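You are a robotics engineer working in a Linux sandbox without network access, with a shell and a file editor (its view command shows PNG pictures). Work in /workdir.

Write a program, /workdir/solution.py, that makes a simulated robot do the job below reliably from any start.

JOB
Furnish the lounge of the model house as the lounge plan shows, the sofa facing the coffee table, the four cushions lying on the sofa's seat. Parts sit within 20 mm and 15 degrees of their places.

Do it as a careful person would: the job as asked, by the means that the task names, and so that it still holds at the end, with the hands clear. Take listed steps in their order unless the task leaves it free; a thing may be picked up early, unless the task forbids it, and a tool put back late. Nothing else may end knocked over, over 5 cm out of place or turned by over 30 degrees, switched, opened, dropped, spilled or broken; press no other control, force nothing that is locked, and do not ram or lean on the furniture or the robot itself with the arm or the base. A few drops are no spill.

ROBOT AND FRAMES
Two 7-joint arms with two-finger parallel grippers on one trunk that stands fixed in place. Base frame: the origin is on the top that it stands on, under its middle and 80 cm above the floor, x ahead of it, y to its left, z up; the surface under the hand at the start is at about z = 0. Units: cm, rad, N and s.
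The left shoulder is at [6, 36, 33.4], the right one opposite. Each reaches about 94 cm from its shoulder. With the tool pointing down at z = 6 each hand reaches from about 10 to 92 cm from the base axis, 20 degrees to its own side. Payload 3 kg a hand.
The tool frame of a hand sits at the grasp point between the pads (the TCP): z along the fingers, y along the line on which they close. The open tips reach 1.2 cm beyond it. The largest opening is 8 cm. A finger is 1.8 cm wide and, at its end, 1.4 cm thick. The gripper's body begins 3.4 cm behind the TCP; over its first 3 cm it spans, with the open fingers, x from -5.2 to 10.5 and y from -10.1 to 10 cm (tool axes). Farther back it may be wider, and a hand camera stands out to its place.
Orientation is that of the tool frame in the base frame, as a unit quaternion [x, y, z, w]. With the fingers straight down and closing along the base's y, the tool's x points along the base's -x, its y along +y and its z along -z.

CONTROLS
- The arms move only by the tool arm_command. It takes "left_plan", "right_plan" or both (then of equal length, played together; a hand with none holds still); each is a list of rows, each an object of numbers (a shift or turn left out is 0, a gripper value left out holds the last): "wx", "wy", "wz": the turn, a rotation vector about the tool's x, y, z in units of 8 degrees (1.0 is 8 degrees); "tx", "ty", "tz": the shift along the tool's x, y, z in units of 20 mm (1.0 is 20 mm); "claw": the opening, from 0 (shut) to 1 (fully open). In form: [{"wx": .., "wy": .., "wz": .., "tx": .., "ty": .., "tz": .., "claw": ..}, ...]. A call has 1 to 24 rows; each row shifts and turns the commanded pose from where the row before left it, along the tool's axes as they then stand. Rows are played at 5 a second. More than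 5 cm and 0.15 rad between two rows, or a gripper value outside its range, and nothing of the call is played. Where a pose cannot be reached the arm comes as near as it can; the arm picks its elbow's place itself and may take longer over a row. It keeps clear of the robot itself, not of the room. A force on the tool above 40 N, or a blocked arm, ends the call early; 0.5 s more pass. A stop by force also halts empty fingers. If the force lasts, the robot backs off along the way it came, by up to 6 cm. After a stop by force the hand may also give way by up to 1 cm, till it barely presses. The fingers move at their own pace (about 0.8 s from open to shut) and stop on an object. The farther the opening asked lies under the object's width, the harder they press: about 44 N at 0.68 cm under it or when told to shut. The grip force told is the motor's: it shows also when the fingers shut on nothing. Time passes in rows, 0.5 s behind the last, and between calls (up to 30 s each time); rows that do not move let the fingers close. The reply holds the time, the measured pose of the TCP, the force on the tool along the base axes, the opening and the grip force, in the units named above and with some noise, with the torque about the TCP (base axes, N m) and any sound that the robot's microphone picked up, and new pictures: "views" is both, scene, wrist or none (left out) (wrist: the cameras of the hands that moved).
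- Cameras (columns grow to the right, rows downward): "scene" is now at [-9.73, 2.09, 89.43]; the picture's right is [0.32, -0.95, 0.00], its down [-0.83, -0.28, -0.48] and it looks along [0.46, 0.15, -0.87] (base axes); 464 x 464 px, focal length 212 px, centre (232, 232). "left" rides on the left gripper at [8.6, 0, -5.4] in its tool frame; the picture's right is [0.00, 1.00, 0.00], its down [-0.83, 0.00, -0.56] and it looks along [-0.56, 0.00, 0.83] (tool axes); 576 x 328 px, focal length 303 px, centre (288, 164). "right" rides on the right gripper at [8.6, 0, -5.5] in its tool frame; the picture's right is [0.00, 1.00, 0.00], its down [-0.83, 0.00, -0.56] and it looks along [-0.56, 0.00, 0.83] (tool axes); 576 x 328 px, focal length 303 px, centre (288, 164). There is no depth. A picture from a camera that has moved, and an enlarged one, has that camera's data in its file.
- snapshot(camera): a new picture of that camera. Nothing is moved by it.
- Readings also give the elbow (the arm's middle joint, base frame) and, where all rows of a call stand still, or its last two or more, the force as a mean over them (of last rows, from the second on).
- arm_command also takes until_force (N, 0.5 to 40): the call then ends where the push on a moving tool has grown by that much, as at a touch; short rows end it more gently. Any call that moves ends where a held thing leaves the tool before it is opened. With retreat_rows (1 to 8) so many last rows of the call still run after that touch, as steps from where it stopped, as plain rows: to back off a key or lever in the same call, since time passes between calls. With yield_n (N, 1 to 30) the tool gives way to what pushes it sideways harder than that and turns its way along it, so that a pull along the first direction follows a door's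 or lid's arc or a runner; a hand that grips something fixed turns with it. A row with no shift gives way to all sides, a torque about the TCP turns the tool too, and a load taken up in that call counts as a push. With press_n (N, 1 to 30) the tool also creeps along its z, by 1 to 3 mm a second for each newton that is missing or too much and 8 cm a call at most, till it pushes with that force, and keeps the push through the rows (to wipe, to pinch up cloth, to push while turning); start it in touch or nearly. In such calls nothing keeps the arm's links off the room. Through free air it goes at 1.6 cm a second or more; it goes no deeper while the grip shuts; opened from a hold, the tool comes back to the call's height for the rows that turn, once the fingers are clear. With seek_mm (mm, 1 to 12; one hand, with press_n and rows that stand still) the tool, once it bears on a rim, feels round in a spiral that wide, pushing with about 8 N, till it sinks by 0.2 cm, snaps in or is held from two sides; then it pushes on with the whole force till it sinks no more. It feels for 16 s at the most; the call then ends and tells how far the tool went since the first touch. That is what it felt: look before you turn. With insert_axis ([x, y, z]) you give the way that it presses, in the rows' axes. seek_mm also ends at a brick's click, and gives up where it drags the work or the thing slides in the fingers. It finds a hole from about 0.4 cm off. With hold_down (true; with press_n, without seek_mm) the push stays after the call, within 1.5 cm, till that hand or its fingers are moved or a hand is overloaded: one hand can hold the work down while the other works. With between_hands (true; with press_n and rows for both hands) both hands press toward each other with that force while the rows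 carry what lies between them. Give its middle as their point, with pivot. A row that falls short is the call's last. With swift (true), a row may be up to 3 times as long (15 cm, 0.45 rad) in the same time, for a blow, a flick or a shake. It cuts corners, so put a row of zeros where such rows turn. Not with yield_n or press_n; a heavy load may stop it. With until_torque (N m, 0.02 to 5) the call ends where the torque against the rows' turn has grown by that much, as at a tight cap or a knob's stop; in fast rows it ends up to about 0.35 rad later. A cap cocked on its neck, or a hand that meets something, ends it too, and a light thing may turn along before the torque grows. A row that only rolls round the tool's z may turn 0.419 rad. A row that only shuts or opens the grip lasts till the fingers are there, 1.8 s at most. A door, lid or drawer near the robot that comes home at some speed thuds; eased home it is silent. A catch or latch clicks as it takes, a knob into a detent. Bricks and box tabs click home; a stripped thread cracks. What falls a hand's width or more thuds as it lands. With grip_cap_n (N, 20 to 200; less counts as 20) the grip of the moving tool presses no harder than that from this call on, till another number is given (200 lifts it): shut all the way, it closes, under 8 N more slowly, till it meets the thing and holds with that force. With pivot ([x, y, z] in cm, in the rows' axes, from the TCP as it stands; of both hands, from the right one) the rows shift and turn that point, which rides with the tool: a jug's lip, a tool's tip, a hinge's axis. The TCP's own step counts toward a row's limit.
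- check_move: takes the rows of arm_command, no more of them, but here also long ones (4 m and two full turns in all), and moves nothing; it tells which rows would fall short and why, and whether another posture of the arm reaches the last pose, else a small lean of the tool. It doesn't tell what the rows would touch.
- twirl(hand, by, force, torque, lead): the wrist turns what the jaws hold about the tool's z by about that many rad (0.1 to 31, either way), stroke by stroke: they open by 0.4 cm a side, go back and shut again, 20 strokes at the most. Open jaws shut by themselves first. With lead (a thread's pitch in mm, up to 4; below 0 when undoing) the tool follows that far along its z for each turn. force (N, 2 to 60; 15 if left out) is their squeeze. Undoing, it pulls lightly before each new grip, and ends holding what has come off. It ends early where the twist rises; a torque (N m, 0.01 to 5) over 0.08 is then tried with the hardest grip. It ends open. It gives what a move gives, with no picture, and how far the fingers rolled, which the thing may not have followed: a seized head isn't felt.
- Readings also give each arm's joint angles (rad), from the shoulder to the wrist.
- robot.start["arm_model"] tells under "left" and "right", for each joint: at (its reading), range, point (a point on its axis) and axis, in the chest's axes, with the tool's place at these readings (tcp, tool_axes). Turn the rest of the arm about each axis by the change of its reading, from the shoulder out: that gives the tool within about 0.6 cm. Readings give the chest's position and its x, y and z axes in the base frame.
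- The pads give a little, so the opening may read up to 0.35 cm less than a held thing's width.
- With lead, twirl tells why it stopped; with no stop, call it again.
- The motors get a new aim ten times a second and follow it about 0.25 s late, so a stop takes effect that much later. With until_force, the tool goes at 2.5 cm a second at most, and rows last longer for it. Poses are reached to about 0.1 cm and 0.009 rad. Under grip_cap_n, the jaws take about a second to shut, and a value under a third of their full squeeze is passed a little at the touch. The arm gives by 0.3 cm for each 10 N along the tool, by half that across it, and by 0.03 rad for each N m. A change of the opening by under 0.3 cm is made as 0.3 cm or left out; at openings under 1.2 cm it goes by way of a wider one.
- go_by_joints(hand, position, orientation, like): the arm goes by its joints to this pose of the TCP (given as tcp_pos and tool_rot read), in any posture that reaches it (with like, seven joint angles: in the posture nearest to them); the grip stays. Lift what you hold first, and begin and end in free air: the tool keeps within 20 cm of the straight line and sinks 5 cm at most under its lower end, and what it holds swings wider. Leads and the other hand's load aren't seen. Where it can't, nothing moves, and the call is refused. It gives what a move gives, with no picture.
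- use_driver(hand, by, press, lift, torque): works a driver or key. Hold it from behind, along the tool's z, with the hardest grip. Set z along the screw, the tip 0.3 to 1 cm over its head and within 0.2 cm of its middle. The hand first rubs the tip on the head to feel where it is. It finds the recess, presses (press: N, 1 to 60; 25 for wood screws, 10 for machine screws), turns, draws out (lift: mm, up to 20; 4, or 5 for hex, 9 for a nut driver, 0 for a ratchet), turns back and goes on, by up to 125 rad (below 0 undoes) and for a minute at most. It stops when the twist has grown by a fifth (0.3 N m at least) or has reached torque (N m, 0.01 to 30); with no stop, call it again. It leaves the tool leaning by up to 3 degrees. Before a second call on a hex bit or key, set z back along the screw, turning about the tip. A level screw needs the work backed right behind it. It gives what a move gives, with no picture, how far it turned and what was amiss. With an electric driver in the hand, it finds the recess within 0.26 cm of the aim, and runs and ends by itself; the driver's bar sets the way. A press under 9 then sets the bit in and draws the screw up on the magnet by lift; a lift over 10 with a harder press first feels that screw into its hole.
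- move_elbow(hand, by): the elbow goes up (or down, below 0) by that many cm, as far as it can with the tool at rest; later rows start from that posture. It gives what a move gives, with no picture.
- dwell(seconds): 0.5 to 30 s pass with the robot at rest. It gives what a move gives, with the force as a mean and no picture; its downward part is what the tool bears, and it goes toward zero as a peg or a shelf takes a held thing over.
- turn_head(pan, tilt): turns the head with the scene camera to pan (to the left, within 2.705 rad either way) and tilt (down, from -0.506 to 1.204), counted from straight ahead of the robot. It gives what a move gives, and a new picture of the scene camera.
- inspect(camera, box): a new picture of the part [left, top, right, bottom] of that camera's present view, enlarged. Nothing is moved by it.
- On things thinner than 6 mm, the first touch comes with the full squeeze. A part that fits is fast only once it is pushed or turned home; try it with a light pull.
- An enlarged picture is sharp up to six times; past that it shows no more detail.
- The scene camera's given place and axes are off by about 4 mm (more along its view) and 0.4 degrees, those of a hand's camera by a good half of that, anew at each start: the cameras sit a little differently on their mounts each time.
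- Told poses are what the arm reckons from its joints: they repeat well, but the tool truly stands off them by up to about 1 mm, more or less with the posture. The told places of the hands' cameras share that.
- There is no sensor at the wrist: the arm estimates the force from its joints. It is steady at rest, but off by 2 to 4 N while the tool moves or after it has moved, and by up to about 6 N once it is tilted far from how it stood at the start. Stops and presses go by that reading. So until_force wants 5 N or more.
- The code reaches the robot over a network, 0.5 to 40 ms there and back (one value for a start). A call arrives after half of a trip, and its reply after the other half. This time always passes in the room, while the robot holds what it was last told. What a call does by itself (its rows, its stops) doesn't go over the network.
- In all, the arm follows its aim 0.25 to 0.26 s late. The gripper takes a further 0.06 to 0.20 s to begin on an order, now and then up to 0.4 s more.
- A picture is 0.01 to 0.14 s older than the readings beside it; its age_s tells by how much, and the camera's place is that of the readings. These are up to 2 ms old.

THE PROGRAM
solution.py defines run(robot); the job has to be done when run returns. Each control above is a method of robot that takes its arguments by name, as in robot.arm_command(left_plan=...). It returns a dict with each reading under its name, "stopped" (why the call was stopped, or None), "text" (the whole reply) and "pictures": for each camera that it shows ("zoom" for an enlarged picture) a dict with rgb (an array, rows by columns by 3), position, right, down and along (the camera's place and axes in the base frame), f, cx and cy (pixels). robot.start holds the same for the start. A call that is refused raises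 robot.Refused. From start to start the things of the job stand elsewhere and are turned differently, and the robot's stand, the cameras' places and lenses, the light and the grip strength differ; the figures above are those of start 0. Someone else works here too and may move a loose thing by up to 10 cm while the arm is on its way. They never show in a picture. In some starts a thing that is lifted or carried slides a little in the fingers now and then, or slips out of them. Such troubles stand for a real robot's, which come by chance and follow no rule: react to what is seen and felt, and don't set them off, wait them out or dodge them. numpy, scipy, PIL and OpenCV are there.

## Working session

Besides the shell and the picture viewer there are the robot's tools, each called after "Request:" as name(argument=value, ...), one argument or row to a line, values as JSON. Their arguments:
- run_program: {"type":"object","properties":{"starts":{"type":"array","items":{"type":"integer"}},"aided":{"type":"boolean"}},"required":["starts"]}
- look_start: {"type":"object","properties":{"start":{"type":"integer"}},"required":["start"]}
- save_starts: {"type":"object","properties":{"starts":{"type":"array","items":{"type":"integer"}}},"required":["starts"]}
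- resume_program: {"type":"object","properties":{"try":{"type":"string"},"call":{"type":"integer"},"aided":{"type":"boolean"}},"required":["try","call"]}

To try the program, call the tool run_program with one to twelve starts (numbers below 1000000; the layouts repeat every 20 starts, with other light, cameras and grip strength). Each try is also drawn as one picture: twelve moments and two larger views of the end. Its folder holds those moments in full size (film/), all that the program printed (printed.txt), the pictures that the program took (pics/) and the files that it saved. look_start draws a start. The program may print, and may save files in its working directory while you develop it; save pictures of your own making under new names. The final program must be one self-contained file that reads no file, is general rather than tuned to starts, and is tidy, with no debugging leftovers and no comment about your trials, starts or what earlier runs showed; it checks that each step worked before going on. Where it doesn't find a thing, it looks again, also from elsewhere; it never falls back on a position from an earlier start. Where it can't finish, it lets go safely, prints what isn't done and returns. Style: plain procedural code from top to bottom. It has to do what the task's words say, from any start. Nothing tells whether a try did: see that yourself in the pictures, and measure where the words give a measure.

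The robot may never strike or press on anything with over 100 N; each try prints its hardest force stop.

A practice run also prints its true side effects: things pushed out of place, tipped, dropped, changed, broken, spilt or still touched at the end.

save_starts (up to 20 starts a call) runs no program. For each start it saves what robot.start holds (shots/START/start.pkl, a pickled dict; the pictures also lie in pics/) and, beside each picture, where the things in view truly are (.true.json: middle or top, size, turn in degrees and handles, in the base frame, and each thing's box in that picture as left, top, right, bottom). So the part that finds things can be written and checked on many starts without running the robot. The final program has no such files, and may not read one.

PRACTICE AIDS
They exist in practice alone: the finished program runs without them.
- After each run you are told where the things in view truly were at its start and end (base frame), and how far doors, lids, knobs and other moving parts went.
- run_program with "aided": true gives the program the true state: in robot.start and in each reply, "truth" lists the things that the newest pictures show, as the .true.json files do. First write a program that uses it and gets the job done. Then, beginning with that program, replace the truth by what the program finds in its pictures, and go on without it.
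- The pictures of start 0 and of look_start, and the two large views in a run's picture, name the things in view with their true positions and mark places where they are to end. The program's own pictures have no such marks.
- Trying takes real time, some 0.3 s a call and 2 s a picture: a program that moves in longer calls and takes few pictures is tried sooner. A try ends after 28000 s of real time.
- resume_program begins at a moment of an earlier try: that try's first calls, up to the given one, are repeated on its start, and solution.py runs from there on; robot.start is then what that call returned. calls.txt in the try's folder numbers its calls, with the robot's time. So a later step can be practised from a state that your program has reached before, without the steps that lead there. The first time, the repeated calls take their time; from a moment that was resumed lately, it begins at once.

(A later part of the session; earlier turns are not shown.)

```bash
cd /workdir && cat src/a_base.py src/b_models.py src/c_see.py
```

```text
"""Furnishes the lounge of the model house as the lounge plan shows.

Lengths are in cm and angles in degrees. A pose is a 4 x 4 matrix in the robot's base frame.
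"""
from types import SimpleNamespace

import cv2
import numpy as np
from scipy.ndimage import maximum_filter1d
from scipy.spatial import cKDTree
from scipy.spatial.transform import Rotation


# ---------------------------------------------------------------- geometry

def pose(position=(0, 0, 0), yaw=0.0, pitch=0.0, roll=0.0):
    """Poses from positions and angles; all arguments broadcast."""
    position = np.asarray(position, float)
    yaw, pitch, roll, _ = np.broadcast_arrays(yaw, pitch, roll, position[..., 0])
    angles = np.radians(np.stack([yaw, pitch, roll], -1).reshape(-1, 3))
    result = np.tile(np.eye(4), yaw.shape + (1, 1))
    result[..., :3, :3] = Rotation.from_euler("ZYX", angles).as_matrix().reshape(yaw.shape + (3, 3))
    result[..., :3, 3] = position
    return result


def place(poses, points):
    """The points of a body at each of its poses."""
    return np.asarray(points, float) @ np.swapaxes(poses[..., :3, :3], -1, -2) + poses[..., None, :3, 3]


def raised(poses, height):
    return pose(np.multiply.outer(height, (0, 0, 1))) @ poses


def wrap(angle, period=360):
    return (angle + period / 2) % period - period / 2


def yaw_of(poses):
    return np.degrees(np.arctan2(-poses[..., 0, 1], poses[..., 1, 1]))


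def lean_of(poses):
    """The angle between a pose's z axis and straight up."""
    return np.degrees(np.arccos(np.clip(poses[..., 2, 2], -1, 1)))


def fallen(poses):
    return lean_of(poses) > 25


def distance(a, b):
    return np.linalg.norm(a[..., :3, 3] - b[..., :3, 3], axis=-1)


def angle_between(a, b):
    return np.degrees(np.arccos(np.clip(((a[..., :3, :3] * b[..., :3, :3]).sum((-1, -2)) - 1) / 2, -1, 1)))


def ramp(value, low, high):
    """0 at low, 1 at high, straight between."""
    return np.clip((value - low) / (high - low), 0, 1)


def grid(*axes):
    return np.stack(np.meshgrid(*axes, indexing="ij"), -1).reshape(-1, len(axes)).astype(float)


def corners(box):
    """Boxes are given as (x0, x1, y0, y1, z0, z1)."""
    return grid(*np.reshape(box, (3, 2)))


def fill(boxes, spacing):
    return np.vstack([grid(*[np.linspace(low, high, int(np.ceil((high - low) / spacing)) + 1)
                             for low, high in np.reshape(box, (3, 2))]) for box in boxes])


def edges(chain, count):
    """Samples (point, direction) along a chain of straight edges, count to each."""
    chain, share = np.array(chain, float), (np.arange(count)[:, None] + 0.5) / count
    return np.vstack([np.hstack([a + share * (b - a), np.tile((b - a) / np.linalg.norm(b - a), (count, 1))])
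                      for a, b in zip(chain, chain[1:])])


def rectangle(x0, x1, y0, y1, z, count):
    return edges([(x0, y0, z), (x1, y0, z), (x1, y1, z), (x0, y1, z), (x0, y0, z)], count)


def circle(radius, z, count):
    angle = np.linspace(0, 2 * np.pi, count, endpoint=False)
    cos, sin = np.cos(angle), np.sin(angle)
    return np.stack([radius * cos, radius * sin, np.full(count, z), -sin, cos, np.zeros(count)], 1)


# ---------------------------------------------------------------- the shapes of the hand, the house and the parts
# A model is what a camera sees of a thing: a list of features (colour class or None for edges, weight, samples).
# Solids are the boxes that it fills. A thing's frame lies under its middle, with x along a part's length.

def finger_model():
    lines = np.vstack([edges([(0.9, 4.05, 0.93), (0.9, 4.85, 0.93)], 8),
                       edges([(0.9, 4.95, 0.8), (0.9, 4.95, -0.5)], 8),
                       edges([(0.9, 4.8, -0.62), (0.9, 4.3, -1.14)], 4),
                       edges([(0.9, 5.45, 0.8), (0.9, 5.45, -0.5)], 4)])
    pad = fill([(0.9, 0.9, 3.9, 4.7, -0.5, 0.7)], 0.4)
    return [("dark", 0.3, np.vstack([pad, pad * [1, -1, 1]])),
            (None, 0.7, np.vstack([lines, lines * [1, -1, 1, 1, -1, 1]]))]


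def finger_solids(opening):
    return [(-half, half, *sorted((side * opening / 2, side * (opening / 2 + thick))), back, front)
            for side in (1, -1)
            for half, thick, back, front in ((0.9, 1.4, -0.7, 1.2), (1.1, 2.0, -1.7, -0.7), (1.3, 2.7, -3.4, -1.7))]


def house_model():
    return [("wood", 0.3, fill([(-19.3, -19.3, -35, 10, 1.2, 1.2), (-19, 4, -35.3, -35.3, 1.2, 1.2)], 2)),
            ("not wood", 0.15, fill([(-22.5, -22.5, -35, 10, 0, 0)], 2)),
            ("grey", 0.15, fill([(-15.2, -11.7, -30.8, -25.9, 9.1, 9.1)], 1.2)),
            (None, 0.4, edges([(-20, 10, 1.2), (-20, -36, 1.2), (10, -36, 1.2)], 24)),
            (None, 0.15, rectangle(-15.74, -11.15, -31.3, -25.4, 9.1, 6))]


def sofa_model():
    arms = [np.vstack([edges([(x, 2.6, 3.7), (x, -2.2, 3.7)], 5) for x in (9.65 * side, 9.25 * side)])
            for side in (1, -1)]
    seams = np.vstack([edges([(0, 2.6, 2.1), (0, -1.2, 2.1)], 8), edges([(0, -1.7, 3.75), (0, -2.8, 3.75)], 3)])
    back = np.vstack([edges([(-8, y, 3.7), (8, y, 3.7)], 8) for y in (-1.6, -2.3, -2.85)])
    return [("grey", 0.3, fill([(-9, 9, -2.3, 2.3, 3, 3)], 2.3)), (None, 0.15, arms[0]), (None, 0.15, arms[1]),
            (None, 0.12, seams), (None, 0.2, back), (None, 0.08, edges([(-8, 2.8, 2), (8, 2.8, 2)], 8))]


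def top_model(colour, weight, x, y, z):
    """A level rectangle of one colour, reaching x and y to either side."""
    return [(colour, weight, grid(np.linspace(0.3 - x, x - 0.3, 5), np.linspace(0.3 - y, y - 0.3, 3), [z]))] + [
        (None, 0.2, side) for side in np.split(rectangle(-x, x, -y, y, z, 9), 4)]


def fallen_console_model(*underside):
    rim = edges([(-6, 1.1, 3.35), (6, 1.1, 3.35)], 16)
    return [*(underside or [("dark", 0.08, rim), (None, 0.3, rim)])] + [
        (None, 0.3, edges([(x, 1.1, 3.2), (x, 1.1, 0.1), (x, -1.1, 0.1), (x, -1.1, 2)], 6)) for x in (-6.1, 6.1)]


def edgewise_cushion_model():
    lens = [(0, -1, 0.4), (0, -0.6, 0.68), (0, 0, 0.79), (0, 0.6, 0.68), (0, 1, 0.4)]
    return [("grey", 0.3, fill([(0, 0, -0.6, 0.6, 0.3, 0.5)], 0.3)), (None, 0.2, edges(lens, 3)),
            (None, 0.2, edges(np.multiply(lens, (1, 1, -1)) + (0, 0, 0.8), 3)),
            ("not grey", 0.15, grid([0], (-0.8, 0, 0.8), (-0.4, 1.2))),
            ("not grey", 0.15, grid([0], (-1.4, 1.4), (0.3, 0.5)))]


def lamp_model():
    return [("dark", 0.2, np.vstack([circle(0.75, 0.5, 10), circle(0.35, 0.5, 5)])),
            ("not dark", 0.1, circle(1.8, 0, 12)),
            ("white", 0.04, fill([(-1.33, -1.17, 0.19, 0.35, 0.45, 0.45)], 0.2)),
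            (None, 0.03, rectangle(-1.42, -1.05, 0.08, 0.46, 0.5, 2)),
            (None, 0.25, circle(1.05, 0.42, 20)), (None, 0.25, circle(0.77, 8.33, 16)),
            (None, 0.13, circle(1.1, 6.4, 16))]


def fallen_lamp_model():
    return [("dark", 0.15, grid([-0.3], np.linspace(-0.8, 0.8, 5), [0.25])),
            ("not dark", 0.15, grid([0], (-0.6, 0.6), np.linspace(1.5, 5.5, 5))),
            ("not dark", 0.08, grid([0], (-1.6, 1.6), [0.25])),
            ("pale", 0.15, grid([-0.6], (-0.5, 0, 0.5), (6.8, 7.4, 8))),
            (None, 0.2, edges([(0, 0, 1), (0, 0, 6)], 15)),
            (None, 0.12, np.vstack([circle(1.05, z, 16)[5:12] for z in (0, 0.48)])),
            (None, 0.1, np.vstack([edges([(0, 1.1 * side, 6.4), (0, 0.77 * side, 8.33)], 6) for side in (1, -1)])),
            (None, 0.1, np.vstack([circle(1.1, 6.4, 16)[5:12], circle(0.77, 8.33, 16)[5:12]]))]


def palm_model():
    blade = np.vstack([circle(0.3, 0, 8), circle(0.12, 0, 3)])[:, [2, 0, 1]]
    stems = ((-3, 0.3, 1.62, 10), (69, 0.7, 1.37, 45), (143, 0.5, 1.52, 30), (217, 0.62, 1.6, 40),
             (283, 0.66, 1.53, 43))
    leaves = [place(pose(yaw=turn) @ pose((out, 0, z), pitch=lean), blade) for turn, out, z, lean in stems]
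    return [("leaf", 0.55, np.vstack(leaves)), ("not leaf", 0.3, circle(1.6, 1.5, 12)),
            ("dark", 0.07, circle(0.2, 0.55, 6)), (None, 0.08, circle(0.4, 0.6, 12))]


def fallen_palm_model():
    sides = np.vstack([edges([(0, 0.33 * side, 0), (0, 0.42 * side, 0.6)], 4) for side in (1, -1)])
    return [("leaf", 0.4, grid([0], (-0.55, 0, 0.55), (1.25, 1.5, 1.75))),
            ("not leaf", 0.2, circle(1.5, 0, 12)[:, [2, 0, 1]] + (0, 0, 1.4)),
            ("grey", 0.25, grid([-0.25], (-0.18, 0, 0.18), (0.15, 0.4))),
            (None, 0.15, np.vstack([sides, circle(0.33, 0, 12)[4:9]]))]


def rest(model, height=0.0, pitch=0, roll=0, doubt=(0, 0, 0)):
    """A way for a part to stand or lie, and by how much its height, pitch and roll may differ from that."""
    return SimpleNamespace(model=model, pose=pose((0, 0, height), 0, pitch, roll), doubt=doubt)


DOWN = pose(pitch=180)
HAND = [(-2.3, 2.3, -10.3, 10.3, -11, -3.4), (-5.4, -2, -2, 2, -9, -4.3), (2, 11, -2.3, 2.3, -11, -4.8),
        (-5.5, 5.5, -5.5, 5.5, -26, -11)]
HAND_POINTS = np.vstack([fill(HAND[:3], 5)] + [circle(5.5, z, 8)[:, :3] for z in (-12, -20, -28)])
HAND_UNDERSIDE = fill([face for x0, x1, y0, y1, z0, z1 in HAND
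                       for face in ((x0, x1, y0, y1, z1, z1), (x0, x0, y0, y1, z0, z1), (x1, x1, y0, y1, z0, z1))], 1.2)
PICK_GAP, RELEASE_GAP, LEG_SPAN = 0.9, 0.55, 0.6
BLUE_TINT = 0.085
SIDE = {"left": 1, "right": -1}
SHOULDER, UPPER_ARM, FOREARM = np.array([6, 36, 33.4]), 32.7, 39.3
PARKED_JOINTS = [-0.35, -0.54, -0.28, 1.87, -0.15, 1.78, -0.09]

FLOOR = 1.2
HOUSE_SOLIDS = [(-20, 20, -36, 36, 0, FLOOR),
                (9.95, 17, -6.7, 0.1, 0, 2.9), (10.33, 17, -14.1, 7.35, 0, 2.9),  # hearth
                (11.2, 17, -6.5, -0.2, 0, 7), (12.5, 18.5, -12.2, 5.5, 0, 13.5),  # mantle, fireplace
                (12.5, 18.3, -6.4, -0.26, 0, 41.2),  # chimney
                (16.1, 17.1, -34, 34, 0, 7), (6, 17, -34.5, -33, 0, 7), (6, 17, 33, 34.5, 0, 7),  # walls
                (13.4, 18.5, -33.5, -26.9, 0, 19.5), (13.4, 18.5, 24, 33.5, 0, 19.5),  # back pillars
                (-15.74, -11.15, -31.3, -25.4, 0, 9.1),  # front pillar
                (-10, 5.6, 13, 24, 0, 5.7),  # dining set
                (-15, 60, -150, -80, 0, 30), (-25, 60, 50, 150, 0, 42), (27, 60, -80, 50, 0, 42)]  # the workshop

# The kinds of part.
#   rests: the ways it stands or lies, upright first           least: the score that a close look must reach
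#   key: the point that the camera aims at                     symmetry: how many turns about z look alike
#   grip: the height of the grasp point                        spare: how much higher it may be if a finger touches
#   turns, offsets, pitch: the grasps allowed                  force: the limit of the grip in N
#   width: across the grasp                                    span: its width when taken askew, if it can be
# The palm is taken across its narrow side, where its leaves don't tip it.
ROUND = range(0, 360, 15)
SOFA = SimpleNamespace(
    rests=[rest(sofa_model())], least=0.68, key=(0, 0, 3), symmetry=1, radius=10.1,
    solids=[(-9.7, 9.7, -2.9, 2.9, 0, 2.1), (-9.7, 9.7, -2.9, -1.6, 0, 3.9),
            (-9.7, -8.3, -2.9, 2.9, 0, 3.9), (8.3, 9.7, -2.9, 2.9, 0, 3.9)],
    grip=1.9, spare=0.8, turns=(0, 180), offsets=(0, -2, 2, -4, 4), pitch=24,
    force=40, width=5.8, span=None)
COFFEE_TABLE = SimpleNamespace(
    rests=[rest(top_model("wood", 0.1, 3.4, 1.9, 2.1))], least=0.6, key=(0, 0, 2.1), symmetry=2, radius=3.9,
    solids=[(-3.4, 3.4, -1.9, 1.9, 0, 2.1)],
    grip=2.0, spare=0.8, turns=(0, 180), offsets=(0, -1, 1, -2, 2), pitch=24,
    force=30, width=3.8, span=None)
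CONSOLE = SimpleNamespace(
    rests=[rest(top_model("wood", 0.1, 6.2, 1.2, 3.7)), rest(fallen_console_model(), 1.2, roll=90, doubt=(0.1, 1, 7)),
           rest(fallen_console_model(), 0.9, roll=50, doubt=(0.1, 1, 7)),
           rest(fallen_console_model(*top_model("dark", 0.2, 6.2, 1.2, 3.45)), 3.7, roll=180)],
    least=0.58, key=(0, 0, 3.7), symmetry=2, radius=6.3,
    solids=[(-6.2, 6.2, -1.2, 1.2, 0, 3.7)],
    grip=3.6, spare=0.8, turns=(0, 180), offsets=(0, -1, 1, -2, 2, -3.5, 3.5, -4.8, 4.8), pitch=36,
    force=30, width=2.4, span=None)
CUSHION = SimpleNamespace(
    rests=[rest(top_model("grey", 0.3, 1, 1, 0.42)), rest(edgewise_cushion_model(), 1.05, pitch=90)],
    least=0.58, key=(0, 0, 0.6), symmetry=4, radius=1.4,
    solids=[(-1.05, 1.05, -1.05, 1.05, 0, 0.8)],
    grip=1.23, spare=0.3, turns=(0, 90, 180, 270), offsets=(0, -0.5, 0.5), pitch=48,
    force=20, width=2.0, span=2.6)
LAMP = SimpleNamespace(
    rests=[rest(lamp_model(), doubt=(0, 1.5, 1.5)), rest(fallen_lamp_model(), 1.1, pitch=90, doubt=(0, 1.5, 0))],
    least=0.55, key=(0, 0, 3.5), symmetry=1, radius=1.1,
    solids=[(-1.45, 1.05, -1.05, 1.05, 0, 0.5), (-0.2, 0.2, -0.2, 0.2, 0, 7), (-1.1, 1.1, -1.1, 1.1, 6.3, 8.35)],
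    grip=7.2, spare=1.2, turns=ROUND, offsets=(0,), pitch=84,
    force=20, width=2.15, span=None)
PALM = SimpleNamespace(
    rests=[rest(palm_model()), rest(fallen_palm_model(), 0.36, pitch=75)],
    least=0.58, key=(0, 0, 1.5), symmetry=1, radius=1.0,
    solids=[(-0.45, 0.45, -0.45, 0.45, 0, 1), (-0.9, 0.6, -1.05, 1.05, 1, 2.1)],
    grip=1.35, spare=0.8, turns=(38, 50, 62, 74, 218, 230, 242, 254), offsets=(0,), pitch=84,
    force=20, width=2.0, span=2.0)

# The lounge plan in the house's frame, in the order of work: name, kind, spot, the part that it stands on or against,
# and how far toward the coffee table it is shifted, counted from that part, to leave room for a finger.
PLAN = [("lamp", LAMP, (9.25, -16.8, FLOOR), None, 0),
        ("sofa", SOFA, (-1.0, -10.5, FLOOR), None, 0.3),
        ("back blue cushion", CUSHION, (4.8, -9.78, FLOOR + 2.1), "sofa", 0.7),
        ("back grey cushion", CUSHION, (1.0, -9.78, FLOOR + 2.1), "sofa", 0.7),
        ("front grey cushion", CUSHION, (-3.0, -9.78, FLOOR + 2.1), "sofa", 0.7),
        ("front blue cushion", CUSHION, (-6.8, -9.78, FLOOR + 2.1), "sofa", 0.7),
        ("coffee table", COFFEE_TABLE, (-1.0, -1.8, FLOOR), None, 0),
        ("console", CONSOLE, (-1.0, -15.55, FLOOR), "sofa", -1.2),
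        ("palm", PALM, (2.5, -15.6, FLOOR + 3.7), "console", 0.05)]

state = SimpleNamespace()


# ---------------------------------------------------------------- matching models to pictures

def blur(image, sigma):
    return cv2.GaussianBlur(image, (0, 0), sigma)


def project(view, points):
    image = points @ view.matrix[:, :3].T + view.matrix[:, 3]
    return image[..., :2] / np.maximum(image[..., 2:], 0.5)


def white_balance(picture):
    """The gains that take a camera's colour cast out: the bluest surfaces in a wide view of the workshop are grey."""
    pixels = blur(picture["rgb"].astype(np.float32), 2).reshape(-1, 3)
    pixels = pixels[(pixels.max(1) < 230) & (pixels.min(1) > 40)]
    shares = pixels / pixels.mean(1, keepdims=True)
    cool = shares[:, 2] - shares[:, 0]
    return np.clip(1 / np.median(shares[cool > np.percentile(cool, 80)], 0), 0.8, 1.25)


def make_view(picture, camera, hidden):
    """A picture with its projection and its colour classes; hidden lists bodies to mask."""
    axes = np.array([picture["right"], picture["down"], picture["along"]], float)
    eye = np.array(picture["position"], float) + camera.shift @ axes
    lens = np.array([[picture["f"], 0, picture["cx"] - 0.5], [0, picture["f"], picture["cy"] - 0.5], [0, 0, 1]])
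    view = SimpleNamespace(eye=eye, axes=axes, f=picture["f"], matrix=lens @ np.column_stack([axes, -axes @ eye]),
                           log=np.log(blur(np.float32(picture["rgb"] * camera.gains), 0.7) + 20), layers={})
    view.free = np.ones(view.log.shape[:2], np.float32)
    for body in hidden:
        cv2.fillConvexPoly(view.free, cv2.convexHull(np.int32(project(view, body))), 0)
    red, green, blue = cv2.split(blur(view.log, 0.6))
    view.tint, greenness = blue - red, green - (red + blue) / 2
    light = np.exp(np.maximum(red, blue)) - 20
    relative = light / np.percentile(light, 75)
    view.colours = {
        "grey": ramp(view.tint, -0.2, -0.08) * ramp(abs(greenness), 0.11, 0.06) * ramp(light, 245, 225),
        "wood": ramp(view.tint, -0.3, -0.6) * ramp(greenness, -0.1, -0.03) * ramp(red - green, 0.12, 0.22),
        "leaf": ramp(green - red + 0.35 * (green - blue), 0.05, 0.17) * ramp(view.tint, -0.1, -0.25),
        "dark": ramp(relative, 0.55, 0.3),
        "pale": ramp(relative, 0.55, 0.75) * ramp(view.tint, -0.33, -0.2),
        "white": ramp(blue - blur(blue, 5), 0, 0.3) * ramp(view.tint - blur(view.tint, 12), -0.05, 0.15)}
    return view


def layer(view, colour, sigma):
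    """One colour class, or for None the edges' direction as a doubled angle, blurred by about sigma pixels."""
    sigma = 0.7 * 2 ** round(np.log2(max(1, sigma / 0.7)))
    if (colour, sigma) not in view.layers:
        if colour:
            found = blur(view.colours[colour], sigma) * view.free
        else:
            channels = cv2.transform(view.log, np.array([[0.58, 0.58, 0.58], [-1.5, 0, 1.5], [-2, 4, -2]]))
            dx, dy = [cv2.Sobel(channels, -1, order, 1 - order, scale=1 / 8) for order in (1, 0)]
            xx, yy, xy = [np.einsum("ijk,ijk->ij", a, b) for a, b in ((dx, dx), (dy, dy), (dx, dy))]
            gain = view.free / (0.7 * blur(xx + yy, sigma) + 0.5 * blur(xx + yy, 3 * sigma) + 4e-4 / sigma)
            found = cv2.merge([blur(xx - yy, sigma) * gain, blur(2 * xy, sigma) * gain])
        view.layers[colour, sigma] = found
    return view.layers[colour, sigma]


def match(model, poses, views, tolerance):
    """How well the views show all of a model's features at each pose, up to about 1; tolerance is the blur in cm."""
    if len(poses) > 6000:
        return np.concatenate([match(model, some, views, tolerance) for some in np.array_split(poses, 4)])
    score = np.zeros(len(poses))
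    matrices = [(view.matrix @ poses).astype(np.float32).reshape(-1, 4) for view in views]
    for colour, weight, samples in model:
        total, seen, shade = 0.0, 0.0, colour and colour.removeprefix("not ")
        points = np.float32(np.vstack([samples[:, :3].T, np.ones(len(samples))]))
        for view, matrix in zip(views, matrices):
            u, v, depth = (matrix @ points).reshape(len(poses), 3, -1).transpose(1, 0, 2)
            depth = np.maximum(depth, 0.5)
            u, v = u / depth, v / depth
            found = cv2.remap(layer(view, shade, tolerance * view.f / np.median(depth[:, 0])), u, v, cv2.INTER_LINEAR)
            if not colour:
                tangents = matrix[:, :3] @ np.float32(samples[:, 3:].T)
                du, dv, dw = tangents.reshape(len(poses), 3, -1).transpose(1, 0, 2)
                du, dv = du - u * dw, dv - v * dw
                found = ((dv * dv - du * du) * found[..., 0] - 2 * du * dv * found[..., 1]) / (du * du + dv * dv + 1e-6)
            total, seen = total + found.sum(1), seen + cv2.remap(view.free, u, v, cv2.INTER_NEAREST).sum(1)
        unseen = np.maximum(0, 0.4 * len(views) * len(samples) - seen)
        support = ((total if shade == colour else seen - total) + 0.3 * unseen) / (seen + unseen)
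        score += weight * np.log(0.15 + np.maximum(support, 0.1 * support))
    return np.exp(score / sum(weight for _, weight, _ in model)) - 0.15


def refine(model, poses, views, tolerance, spread, pivot=(0, 0, 0)):
    """The best (pose, score) of a narrowing random search round the poses; spread is (xy, yaw, z, pitch, roll)."""
    spread, pivot = np.array(spread)[[0, 0, 2, 1, 3, 4]], np.array(pivot, float)
    for stage in range(10):
        scale = 0.7 ** stage
        best = poses[np.argsort(-match(model, poses, views, tolerance * scale))[:max(3, 24 >> stage)]]
        noise = state.random.normal(size=(400, 6)) * spread * scale * (state.random.random((400, 6)) < 0.7)
        noise[:len(best)] = 0
        poses = best[np.arange(400) % len(best)] @ pose(pivot, 0, *noise[:, 4:].T)
        poses = pose(poses[:, :3, 3] + noise[:, :3], noise[:, 3]) @ pose(-poses[:, :3, 3]) @ poses @ pose(-pivot)
    best = poses[np.argmax(match(model, poses, views, 0.03))]
    return best, match(model, best[None], views, 0.05)[0]


def rest_of(kind, lying_at):
    return min(kind.rests, key=lambda way: abs(lean_of(way.pose) - lean_of(lying_at)))


def search(kind, views, spots, count, height_doubt):
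    """The best fits (pose, score) of a kind of part that stands or lies at any of the spots, best first."""
    fits = []
    for way in kind.rests:
        colour, _, samples = way.model[0]
        pivot = samples[:, :3].mean(0)
        key = place(way.pose, [pivot])[0]
        keyed = spots[match([(colour, 1, key[None] * (0, 0, 1))], pose(spots), views, 0.3) > 0.25 * (colour != "wood")]
        if not len(keyed):
            continue
        rough, poses = [(shade, weight, points[::2]) for shade, weight, points in way.model], []
        size = max(abs(place(way.pose, corners(box))[:, :2] - key[:2]).max() for box in kind.solids)
        for turn in np.arange(0, 360 if fallen(way.pose) else 360 / kind.symmetry, min(24, np.degrees(0.35 / size))):
            seeds = np.tile(pose(yaw=turn) @ pose(-key * (1, 1, 0)) @ way.pose, (len(keyed), 1, 1))
            seeds[:, :3, 3] += keyed
            poses.append(seeds[np.argsort(-match(rough, seeds, views[:3], 0.18))[:200]])
        poses = np.vstack(poses)
        poses = poses[np.argsort(-match(way.model, poses, views, 0.15))]
        spread = (0.15, 15 / size, *np.add(way.doubt, (height_doubt, 0, 0)))
        for _ in range(count + 3):
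            if len(poses):
                alike = distance(poses, poses[0]) < 1.5
                fits.append(refine(way.model, poses[alike][:60], views, 0.15, spread, pivot))
                poses = poses[~alike]
    return sorted(fits, key=lambda fit: -fit[1])


def detail_of(view):
    """The fine changes of brightness and colour in a view."""
    channels = cv2.transform(view.log, np.array([[0.58, 0.58, 0.58], [-1.5, 0, 1.5], [-0.9, 1.8, -0.9]]))
    return channels - blur(channels, 2.0)


def stereo(views):
    """Points on the edges and patterns of the first view, from a sweep of level planes through all the views."""
    details = [detail_of(view) for view in views]
    size = details[0].shape[1::-1]

    def dot(a, b):
        return cv2.blur(cv2.transform(cv2.multiply(a, b), np.ones((1, 3))), (5, 5))

    def plane(view, z):
        return view.matrix @ [[1, 0, 0], [0, 1, 0], [0, 0, z], [0, 0, 1]]

    energy = dot(details[0], details[0])
    rows, columns = np.nonzero((energy > 6e-4) & ((details[0] ** 2).sum(2) > 0.5 * energy)
                               & (cv2.erode(views[0].free, np.ones((11, 11))) > 0))
    step = 90 / views[0].f
    levels = np.arange(-0.6, 11, step)
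    score = np.zeros((len(levels), len(rows)), np.float32)
    for view, detail in zip(views[1:], details[1:]):
        detail = detail * cv2.erode(view.free, np.ones((7, 7)))[..., None]
        for index, z in enumerate(levels):
            other = cv2.warpPerspective(detail, plane(views[0], z) @ np.linalg.inv(plane(view, z)), size)
            score[index] += (2 * dot(details[0], other) / (energy + dot(other, other) + 2e-4))[rows, columns]
    score /= len(views) - 1
    best = np.clip(score.argmax(0), 1, len(levels) - 2)
    below, peak, above = [score[best + offset, np.arange(len(rows))] for offset in (-1, 0, 1)]
    rival = np.where(abs(np.arange(len(levels))[:, None] - best) > 6, score, -1).max(0)
    sure = (peak > 0.7) & (peak > rival + 0.15)
    z = levels[best] + step * np.clip((above - below) / np.maximum(4 * peak - 2 * (above + below), 1e-3), -1, 1)
    rays = np.column_stack([columns, rows, np.ones(len(rows))]) @ np.linalg.inv(views[0].matrix[:, :3]).T
    points = (views[0].eye + rays * ((z - views[0].eye[2]) / rays[:, 2])[:, None])[sure]
    return points[cKDTree(points).query(points, 8)[0][:, -1] < 110 / views[0].f]
```

```bash
cd /workdir && cat src/d_map.py src/e_move.py src/f_look.py
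```

```text
# ---------------------------------------------------------------- the height map

CELL, MAP_ORIGIN, MAP_SHAPE = 0.2, np.array([-10, -90]), (550, 1050)


def cells(points):
    index = np.int32((points[..., :2] - MAP_ORIGIN) / CELL)
    return np.clip(index[..., 0], 0, MAP_SHAPE[0] - 1), np.clip(index[..., 1], 0, MAP_SHAPE[1] - 1)


def stamp(heights, body, solids):
    for box in solids:
        points = place(body, corners(box))
        outline = cv2.convexHull(np.int32(((points[:, :2] - MAP_ORIGIN) / CELL - 0.5) * 16)[:, ::-1].copy())
        np.maximum(heights, cv2.fillConvexPoly(np.zeros_like(heights), outline, points[:, 2].max(), 8, 4), out=heights)


def height_map(without=None, clutter=True):
    """How high things stand: the house, the parts but one, and what else was seen on the bench."""
    heights = state.fixed.copy()
    for part in state.parts.values():
        if part.pose is not None and part is not without:
            stamp(heights, part.pose, part.kind.solids)
    if clutter:
        np.maximum.at(heights, cells(state.clutter), state.clutter[:, 2])
    return heights


def widened(heights, margin):
    reach = np.arange(-int(margin / CELL + 0.01), int(margin / CELL + 0.01) + 1) * CELL
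    return cv2.dilate(heights, np.uint8(np.hypot(reach[:, None], reach) <= margin + 0.03))


def shortfall(heights, poses, points):
    """How far a body would have to rise from each pose to be clear of the map."""
    points = place(poses, points)
    return (heights[cells(points)] - points[..., 2]).max(-1)


def inside(points, body, solids, margin):
    local = place(np.linalg.inv(body), points)
    return np.any([((local > np.array(box[::2]) - margin) & (local < np.array(box[1::2]) + margin)).all(1)
                   for box in solids], 0)


def in_view(view, points, border=20):
    u, v = np.int32(project(view, points)).T
    rows, columns = view.free.shape
    framed = (u > border) & (u < columns - border) & (v > border) & (v < rows - border)
    return framed & (view.free[np.clip(v, 0, rows - 1), np.clip(u, 0, columns - 1)] > 0)


def map_clutter(views):
    """Replaces what the views cover of the bench by what they show."""
    points = stereo(views)
    points = points[(points[:, 2] > 0.25) & ~inside(points, state.house, [(-20, 20, -36, 36, 0, 45)], 0.5)]
    covered = np.all([in_view(view, state.clutter) for view in views], 0)
    state.clutter = np.vstack([state.clutter[~covered], points])
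    for part in state.parts.values():
        if part.pose is not None:
            note(part, part.pose)


def note(part, found):
    """Records where a part is, and takes it out of the clutter."""
    part.pose, part.last_seen = found, place(found, [part.kind.key])[0]
    state.clutter = state.clutter[~inside(state.clutter, found, part.kind.solids, 0.45)]


# ---------------------------------------------------------------- moving the arms

def tool(hand):
    result = pose(state.readings[hand + "_tcp_pos"])
    result[:3, :3] = Rotation.from_quat(state.readings[hand + "_tool_rot"]).as_matrix()
    return result


def opening(hand):
    return state.readings[hand + "_gripper_width"]


def twist(hand, poses):
    """The tool's yaw counted from the middle of the last joint's range, and the yaw at that middle."""
    offset = poses[..., :3, 3] - SHOULDER * (1, SIDE[hand], 1)
    middle = np.degrees(np.arctan2(offset[..., 1], offset[..., 0])) - 45 * SIDE[hand]
    return wrap(yaw_of(poses) - middle), middle


def room_to_robot(poses):
    """How far a hand stays from the head's mast, the arms' feet and the shoulder of a parked arm."""
    x, y, z = np.moveaxis(place(poses, HAND_POINTS), -1, 0)
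    foot = np.hypot(x - 6.5, abs(y) - 35.4) - np.interp(z, (12, 18), (9.6, 6.2))
    shoulder = np.sqrt((x - 9) ** 2 + (abs(y) - 28) ** 2 + (z - SHOULDER[2]) ** 2) - 5.9
    return np.minimum(np.minimum(foot, shoulder), x).min(-1)


def strain(hand, poses):
    """A cost that grows toward the limits of an arm's reach and room, and is 100 or more beyond them.

    The wrist's casing stands out on the arm's inner side, and comes forward as the arm swings its elbow in.
    A wrist with no bend left in it may spin round into its stops."""
    axis, shoulder = poses[..., :3, 2], SHOULDER * (1, SIDE[hand], 1)
    flange = poses[..., :3, 3] - 20.7 * axis
    back = shoulder - flange - ((shoulder - flange) * axis).sum(-1, keepdims=True) * axis
    back /= np.linalg.norm(back, axis=-1, keepdims=True)
    inner = SIDE[hand] * np.cross(back, axis)
    wrist = np.array([flange + along * back + across * inner for along, across in ((8.8, 0), (8.8, 10), (-3.2, 12.9))])
    cramped = sum(weight * (limit[cells(wrist)] > wrist[..., 2]).any(0)
                  for weight, limit in zip((100, 4, 2, 1), state.wrist_limits))
    reach = np.linalg.norm(wrist[0] - shoulder, axis=-1)
    forearm = np.arccos(np.clip((reach ** 2 + FOREARM ** 2 - UPPER_ARM ** 2) / (2 * reach * FOREARM), -1, 1))
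    bend = np.degrees(np.arccos(((wrist[0] - shoulder) * axis).sum(-1) / reach) - forearm) - 12
    turned, room = abs(twist(hand, poses)[0]), room_to_robot(poses)
    beyond = (reach < 24) | (reach > 69.5) | (turned > 148) | (lean_of(poses) < 125) | (room < -1)
    return (2 * ramp(reach, 31, 24) + 2 * ramp(reach, 63, 69.5) + 3 * ramp(bend, 2, -10) + ramp(turned, 110, 148)
            + 4 * ramp(room, 2, -1) + cramped + 100 * beyond)


def rows_along(start, poses, step, turn):
    """The rows that lead through the poses, none longer than step or turn, each with the pose that it ends at."""
    rows = []
    for target in poses:
        count = int(np.ceil(max(distance(start, target) / step, angle_between(start, target) / turn, 1e-6)))
        spin = Rotation.from_matrix(start[:3, :3].T @ target[:3, :3]).as_rotvec() / count
        shift = start[:3, :3].T @ (target - start)[:3, 3] / count
        for index in range(count):
            values = [*Rotation.from_rotvec(-spin * index).apply(shift) / 2, *np.degrees(spin) / 8]
            end = pose(shift * (index + 1))
            end[:3, :3] = Rotation.from_rotvec(spin * (index + 1)).as_matrix()
            rows.append((dict(zip(("tx", "ty", "tz", "wx", "wy", "wz"), map(float, values))), start @ end))
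        start = target
    return rows


def follow(hand, poses, step=4.0, **options):
    """Moves the tool through the poses; True if it arrived without a stop."""
    rows = rows_along(tool(hand), poses, step, 1.9 * step + 0.4)
    for first in range(0, len(rows), 24):
        plan, ends = zip(*rows[first:first + 24])
        state.readings = state.robot.arm_command(**{hand + "_plan": list(plan)}, **options)
        if state.readings["stopped"] or distance(tool(hand), ends[-1]) > 1 or angle_between(tool(hand), ends[-1]) > 4:
            return False
    return True


def rise(hand, height, step=4.0):
    return follow(hand, [raised(tool(hand), height)], step)


def move_over(hand, target, step=4.0):
    """Takes the tool to straight above a pose, at the height that it has."""
    return follow(hand, [raised(target, tool(hand)[2, 3] - target[2, 3])], step)


def set_jaws(hand, width, force=20):
    if abs(width - opening(hand)) > 0.1:
        state.readings = state.robot.arm_command(**{hand + "_plan": [{"claw": min(1.0, width / 8)}]}, grip_cap_n=force)


def thinned(path, count):
    return list(path[np.linspace(0, len(path) - 1, min(count, len(path))).round().astype(int)])


def reachable(hand, poses):
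    """Asks the robot whether the tool can go through the poses from where it is."""
    plan = [row for row, _ in rows_along(tool(hand), poses, 150, 120)]
    return "short" not in state.robot.check_move(**{hand + "_plan": plan[:24]})["text"]


def route(hand, start, end, part=None, hold=None):
    """Poses from above start to above end that clear everything, round or over it, as low as may be."""
    body = fill(HAND + finger_solids(8 if part is None else part.kind.width), 2.6)
    if part is not None:
        body = np.vstack([body, place(np.linalg.inv(hold), fill(part.kind.solids, 2.0))])
    heights = widened(height_map(without=part), 1.8 if part is None else 1.2)
    yaws = [sum(twist(hand, each)) for each in (start, end)]
    first, last = [Rotation.from_matrix((pose(yaw=-yaw) @ each)[:3, :3]) for yaw, each in zip(yaws, (start, end))]
    count = int(np.clip(max(distance(start, end) / 1.6, abs(yaws[1] - yaws[0]) / 5), 4, 60))
    share = np.linspace(0, 1, count)[:, None]
    bends = grid(*[np.array([0, -0.35, 0.35, -0.8, 0.8]) * max(distance(start, end), 15)] * 2, [0])
    best_cost, best = np.inf, None
    for turned in (share, np.clip(1.6 * share, 0, 1), np.clip(1.6 * share - 0.6, 0, 1)):
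        path = pose(yaw=yaws[0] + turned[:, 0] * (yaws[1] - yaws[0]))
        path[:, :3, :3] @= (first * Rotation.from_rotvec(turned * (first.inv() * last).as_rotvec())).as_matrix()
        for bend in bends:
            path[:, :3, 3] = (1 - share) * start[:3, 3] + share * end[:3, 3] + 2 * share * (1 - share) * bend
            cost = 0.1 * distance(path[1:], path[:-1]).sum()
            if cost < best_cost:
                z = maximum_filter1d(path[:, 2, 3] + np.maximum(shortfall(heights, path, body) + 1.5, 0), 3)
                lift = np.minimum(np.maximum.accumulate(z), np.maximum.accumulate(z[::-1])[::-1]) - path[:, 2, 3]
                strains = strain(hand, raised(path, lift))
                cost += lift.mean() + 0.3 * lift.max() + strains.max() + 2 * strains.mean()
                if cost < best_cost:
                    best_cost, best = cost, raised(path, lift)
    return np.array([*best[:-1:2], best[-1], raised(end, max(0, shortfall(heights, end, body) + 1.5))])


def glide(hand, target):
    """Takes an empty hand to a pose, or to the free air above it, if the robot says that it can."""
    path = route(hand, tool(hand), target)
    return reachable(hand, thinned(path, 16)) and follow(hand, path)


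def make_way(hand):
    """Parks the other hand, and this one too if its elbow has swung far to one side."""
    for each in SIDE:
        shoulder = SHOULDER * (1, SIDE[each], 1)
        sideways = np.cross((0, 0, 1), tool(each)[:3, 3] - shoulder)
        swung = abs((state.readings[each + "_elbow"] - shoulder) @ sideways) > 12 * np.linalg.norm(sideways)
        if swung or (each != hand and distance(tool(each), parking(each)) > 3):
            park(each)


def parking(hand, height=60):
    """A pose out of the way, by default so high that the wrist can swing round without meeting the chimney."""
    return pose((32, 62 * SIDE[hand], height), 30 * SIDE[hand]) @ DOWN


def park(hand):
    """Takes a hand out of the way and, once it is high above everything, sets its elbow upright.

    An arm that is folded up against the robot first steps aside to where it has more room, or goes up in the middle."""
    target, steps = parking(hand), pose(circle(8, 0, 12)[:, :3]) @ tool(hand)
    costs = strain(hand, steps) + np.maximum(shortfall(widened(state.fixed, 3), steps, HAND_POINTS), 0)
    for detour in (*steps[np.argsort(costs)[:4]], pose((38, 0, 50), yaw_of(tool(hand))) @ DOWN):
        if glide(hand, target):
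            break
        glide(hand, detour)
    if tool(hand)[2, 3] > 48:
        try:
            state.readings = state.robot.go_by_joints(
                hand=hand, position=target[:3, 3].tolist(), like=PARKED_JOINTS,
                orientation=Rotation.from_matrix(target[:3, :3]).as_quat().tolist())
        except state.robot.Refused:
            print(f"The {hand} arm can't be set upright from here, and stays as it is.")


def lower(hand, target):
    """Feels down to a pose, slowly at the last; returns how far above it the tool stopped."""
    if tool(hand)[2, 3] < target[2, 3] + 1.3 or follow(hand, [raised(target, 1.0)], 0.24, until_force=7):
        follow(hand, [target], 0.09, until_force=6)
    return tool(hand)[2, 3] - target[2, 3]


# ---------------------------------------------------------------- looking

def look(hand, target=None, zoom=1):
    """A view from a hand's camera, enlarged round a target point."""
    camera = state.cameras[hand]
    if zoom == 1:
        picture = state.robot.snapshot(camera=hand)["pictures"][hand]
    else:
        x, y, z = place(np.linalg.inv(tool(hand) @ camera.mount), [target])[0]
        half = camera.size / 2 / zoom
        middle = np.clip(camera.centre + camera.f * np.array([x, y]) / z, half, camera.size - half)
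        box = [int(value) for value in (*(middle - half), *(middle + half))]
        picture = state.robot.inspect(camera=hand, box=box)["pictures"]["zoom"]
    fingers = [place(tool(hand), corners(np.add(box, (-0.1, 0.1) * 3))) for box in finger_solids(opening(hand))]
    return make_view(picture, camera, fingers)


def calibrate(hand):
    """Finds how the camera sits on its mount from where it shows the open fingers, and at first its colour cast."""
    picture = state.robot.snapshot(camera=hand)["pictures"][hand]
    told = pose(picture["position"])
    told[:3, :3] = np.transpose([picture["right"], picture["down"], picture["along"]])
    camera = state.cameras[hand] = SimpleNamespace(
        mount=np.linalg.inv(tool(hand)) @ told, f=picture["f"], centre=np.array([picture["cx"], picture["cy"]]),
        size=np.array(picture["rgb"].shape[1::-1]), shift=np.zeros(3),
        gains=state.cameras[hand].gains if hand in state.cameras else white_balance(picture))
    shifts = pose(grid(*[np.arange(-1.2, 1.21, 0.15)] * 3))
    views = [make_view(picture, camera, [])]
    found, score = refine(finger_model(), shifts @ tool(hand), views, 0.1, (0.1, 0, 0.1, 0, 0))
    camera.sure = score > 0.6
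    if camera.sure:
        camera.shift = (tool(hand) - found)[:3, 3] @ told[:3, :3]


def viewpoints(target, yaw, slant):
    """Ways to look down on a target, best first: a hand and four tool poses, one in the middle and three round it."""
    heights, body = widened(height_map(), 2), fill(HAND + finger_solids(8), 3)
    ring = pose(np.vstack([np.zeros(3), circle(6, 0, 3)[:, :3]]))
    options = []
    for hand in SIDE:
        mount = state.cameras[hand].mount
        for turn, pitch in grid(range(-180, 180, 30), (34, 24, 14, 4)):
            facing = pose(yaw=yaw + turn, pitch=pitch) @ DOWN
            along = (facing @ mount)[:3, 2]
            poses = ring @ pose(target + along * 33 / along[2] - (facing @ mount)[:3, 3]) @ facing
            sight = np.linspace(target, (poses @ mount)[:, :3, 3], 30)[2:]
            cost = strain(hand, poses).max() + 100 * (shortfall(heights, poses, body).max() > -3)
            cost += (state.fixed[cells(sight)] + 1 > sight[..., 2]).any(0).sum()
            cost += abs(turn) / 40 + abs(pitch + slant - 29) / 10 + distance(tool(hand), poses[0]) / 50
            options.append((cost, hand, poses))
    return [option[1:] for option in sorted(options, key=lambda option: option[0]) if option[0] < 100]


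def scan(target, zoom=1, yaw=0, slant=0):
    """Views of a target from four places, which also bring the clutter up to date."""
    for hand, poses in viewpoints(np.array(target, float), yaw, slant)[:12]:
        make_way(hand)
        if glide(hand, poses[0]) and reachable(hand, poses):
            set_jaws(hand, 8)
            if not state.cameras[hand].sure:
                calibrate(hand)
            views = [look(hand, target, zoom)]
            views += [look(hand, target, zoom) for each in poses[1:] if follow(hand, [each])]
            if len(views) == len(poses):
                map_clutter(views)
                return views
    return []


def find_house():
    """Looks down from high over the bench for the house's floor and front pillar."""
    model = house_model()
    for hand, x, y in (("left", 34, 25), ("left", 40, 50), ("right", 40, -5)):
        follow(hand, [pose((x, y, 47), pitch=24) @ DOWN])
        calibrate(hand)
        views = [look(hand)]
        spots = grid(np.arange(28, 66, 0.8), np.arange(y - 25, y + 55, 0.8), [0], np.arange(-15, 16, 1.5))
        poses = pose(spots[:, :3], spots[:, 3])
        poses = poses[np.argsort(-match(model[:3], poses, views, 0.5))[:6000]]
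        found, score = refine(model, poses, views, 0.5, (0.5, 1, 0, 0, 0))
        if score > 0.6:
            return found
        follow(hand, [parking(hand)])
    return None


def fix_house(found):
    state.house, state.fixed = found, np.zeros(MAP_SHAPE, np.float32)
    stamp(state.fixed, found, HOUSE_SOLIDS)
    state.wrist_limits = [widened(state.fixed, margin) + 5 for margin in (3.5, 5.5, 7, 8.5)]


def resting_spots(part, views, middle, radius, perched):
    """Points in view near a middle where a part may rest.

    They lie on the bench or the floor, for a small part on the other parts too, or perched on whatever is there."""
    spots = grid(*[np.arange(-radius, radius, 0.3)] * 2, [0]) + (*middle[:2], 0)
    heights = height_map(without=part, clutter=False)
    if perched:
        heights = widened(np.maximum(heights, height_map(without=part) - part.kind.key[2]), 1.2)
    spots[:, 2] = (heights if perched or part.kind.radius < 2 else state.fixed)[cells(spots)]
    return spots[(sum(in_view(view, spots, 8) for view in views) >= 3) & (spots[:, 2] < 6.5)]


def sightings(part, views, middle, radius, perched=False):
    """Good fits for a part, best first, leaving out the cushions that are known to be others.

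    A wide search takes weaker fits, which a close look then has to confirm. A fit as fallen over counts for less."""
    kind, wide = part.kind, radius > 5
    spots = resting_spots(part, views, middle, radius, perched) if views else []
    taken = [other.pose for other in state.parts.values()
             if other.kind is kind and other is not part and other.pose is not None]
    found = []
    for fit, score in search(kind, views, spots, 5 if kind is CUSHION else 1, 0.3 * perched) if len(spots) else []:
        if fallen(fit):
            score -= 1 if wide and kind is CUSHION else 0.12 if kind is CUSHION else 0.05
        if score > kind.least - 0.06 * wide + 0.08 * perched and all(distance(fit, other) > 1.4 for other in taken):
            key = place(fit, [kind.key])[0]
            found.append((fit, score - 0.1 * sum(np.linalg.norm(key - spot) < 2 for spot in part.mistaken)))
    return sorted(found, key=lambda each: -each[1])


def blueness(fit, views):
    points = place(fit, fill([(-0.5, 0.5, -0.5, 0.5, 0.6, 0.6)], 0.25))
    return np.median(np.concatenate([view.tint[tuple(np.int32(project(view, points[in_view(view, points, 1)])).T[::-1])]
                                     for view in views]))


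def survey(yaw):
    """Looks over the bench beside the house and over the lounge for all the parts whose place isn't known."""
    missing = [part for part in state.parts.values() if part.pose is None]
    askers = {id(part.kind): part for part in missing}
    found, overviews = {key: [] for key in askers}, []
    for target in place(state.house, [(12, -53, 0), (1, -49, 0), (-10, -49, 0), (-21, -49, 0), (-8, -10, FLOOR)]):
        views = scan(target, yaw=yaw)
        for key, part in askers.items():
            found[key] += [(score, fit, part.kind is CUSHION and blueness(fit, views))
                           for fit, score in sightings(part, views, target, 28)]
        overviews += views[:1]
        for view in views:
            view.layers.clear()
    if len(missing) == len(PLAN) and overviews:
        fix_house(refine(house_model(), state.house[None], overviews, 0.3, (0.2, 0.3, 0, 0, 0))[0])
    for key, fits in found.items():
        wanted, chosen = [part for part in missing if id(part.kind) == key], []
        for score, fit, tint in sorted(fits, key=lambda each: -each[0]):
            if len(chosen) < len(wanted) and all(distance(fit, other) > 1.4 for other, _ in chosen):
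                chosen.append((fit, tint))
        for fit, tint in sorted(chosen, key=lambda each: -abs(each[1] - BLUE_TINT)):
            wanted.sort(key=lambda part: ("blue" in part.name) != (tint > BLUE_TINT))
            note(wanted.pop(0), fit)


def look_near(part, middle, radius, yaw):
    """Looks for a part near a point, enlarged if that is a small area; True if it is there."""
    part.pose = None
    zoom = 1 if radius > 5 else float(np.clip(9 / part.kind.radius, 1, 2))
    views = scan(middle, zoom, yaw, 20 * (part.kind is LAMP))
    fits = sightings(part, views, middle, radius) or sightings(part, views, middle, min(radius, 8), perched=True)
    if fits:
        note(part, fits[0][0])
    return bool(fits)


def locate(part):
    """Brings a part's pose up to date from close by; looks wider and from other sides if it isn't where it was."""
    origin = part.last_seen
    if origin is not None and look_near(part, origin, 4.5, 0):
        return True
    for nearby, yaw in ((True, 0), (True, 90), (False, 0), (False, -90)):
        if not nearby:
            survey(yaw)
        elif origin is not None:
            look_near(part, origin, 16, yaw)
        if part.pose is not None:
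            if look_near(part, part.last_seen, 4.5, yaw + 30):
                return True
            part.mistaken.append(part.last_seen)
    part.last_seen = origin
    return False


def glance(hand, part, expected):
    """One close picture of a part that should be at a pose; its pose as seen, or None.

    One picture doesn't tell how a small round part is turned, so that is left as expected."""
    kind = part.kind
    views = [look(hand, place(expected, [kind.key])[0], 1 if kind.radius > 2 or kind is LAMP else 2)]
    seeds = pose(grid(*[np.arange(-0.6, 0.61, 0.15)] * 2, [0])) @ expected
    spin = 6 / kind.radius if kind.radius > 1.2 else 0
    found, score = refine(rest_of(kind, expected).model, seeds, views, 0.12, (0.1, spin, 0, 0, 0), kind.key)
    return found if score > kind.least - 0.03 else None
```

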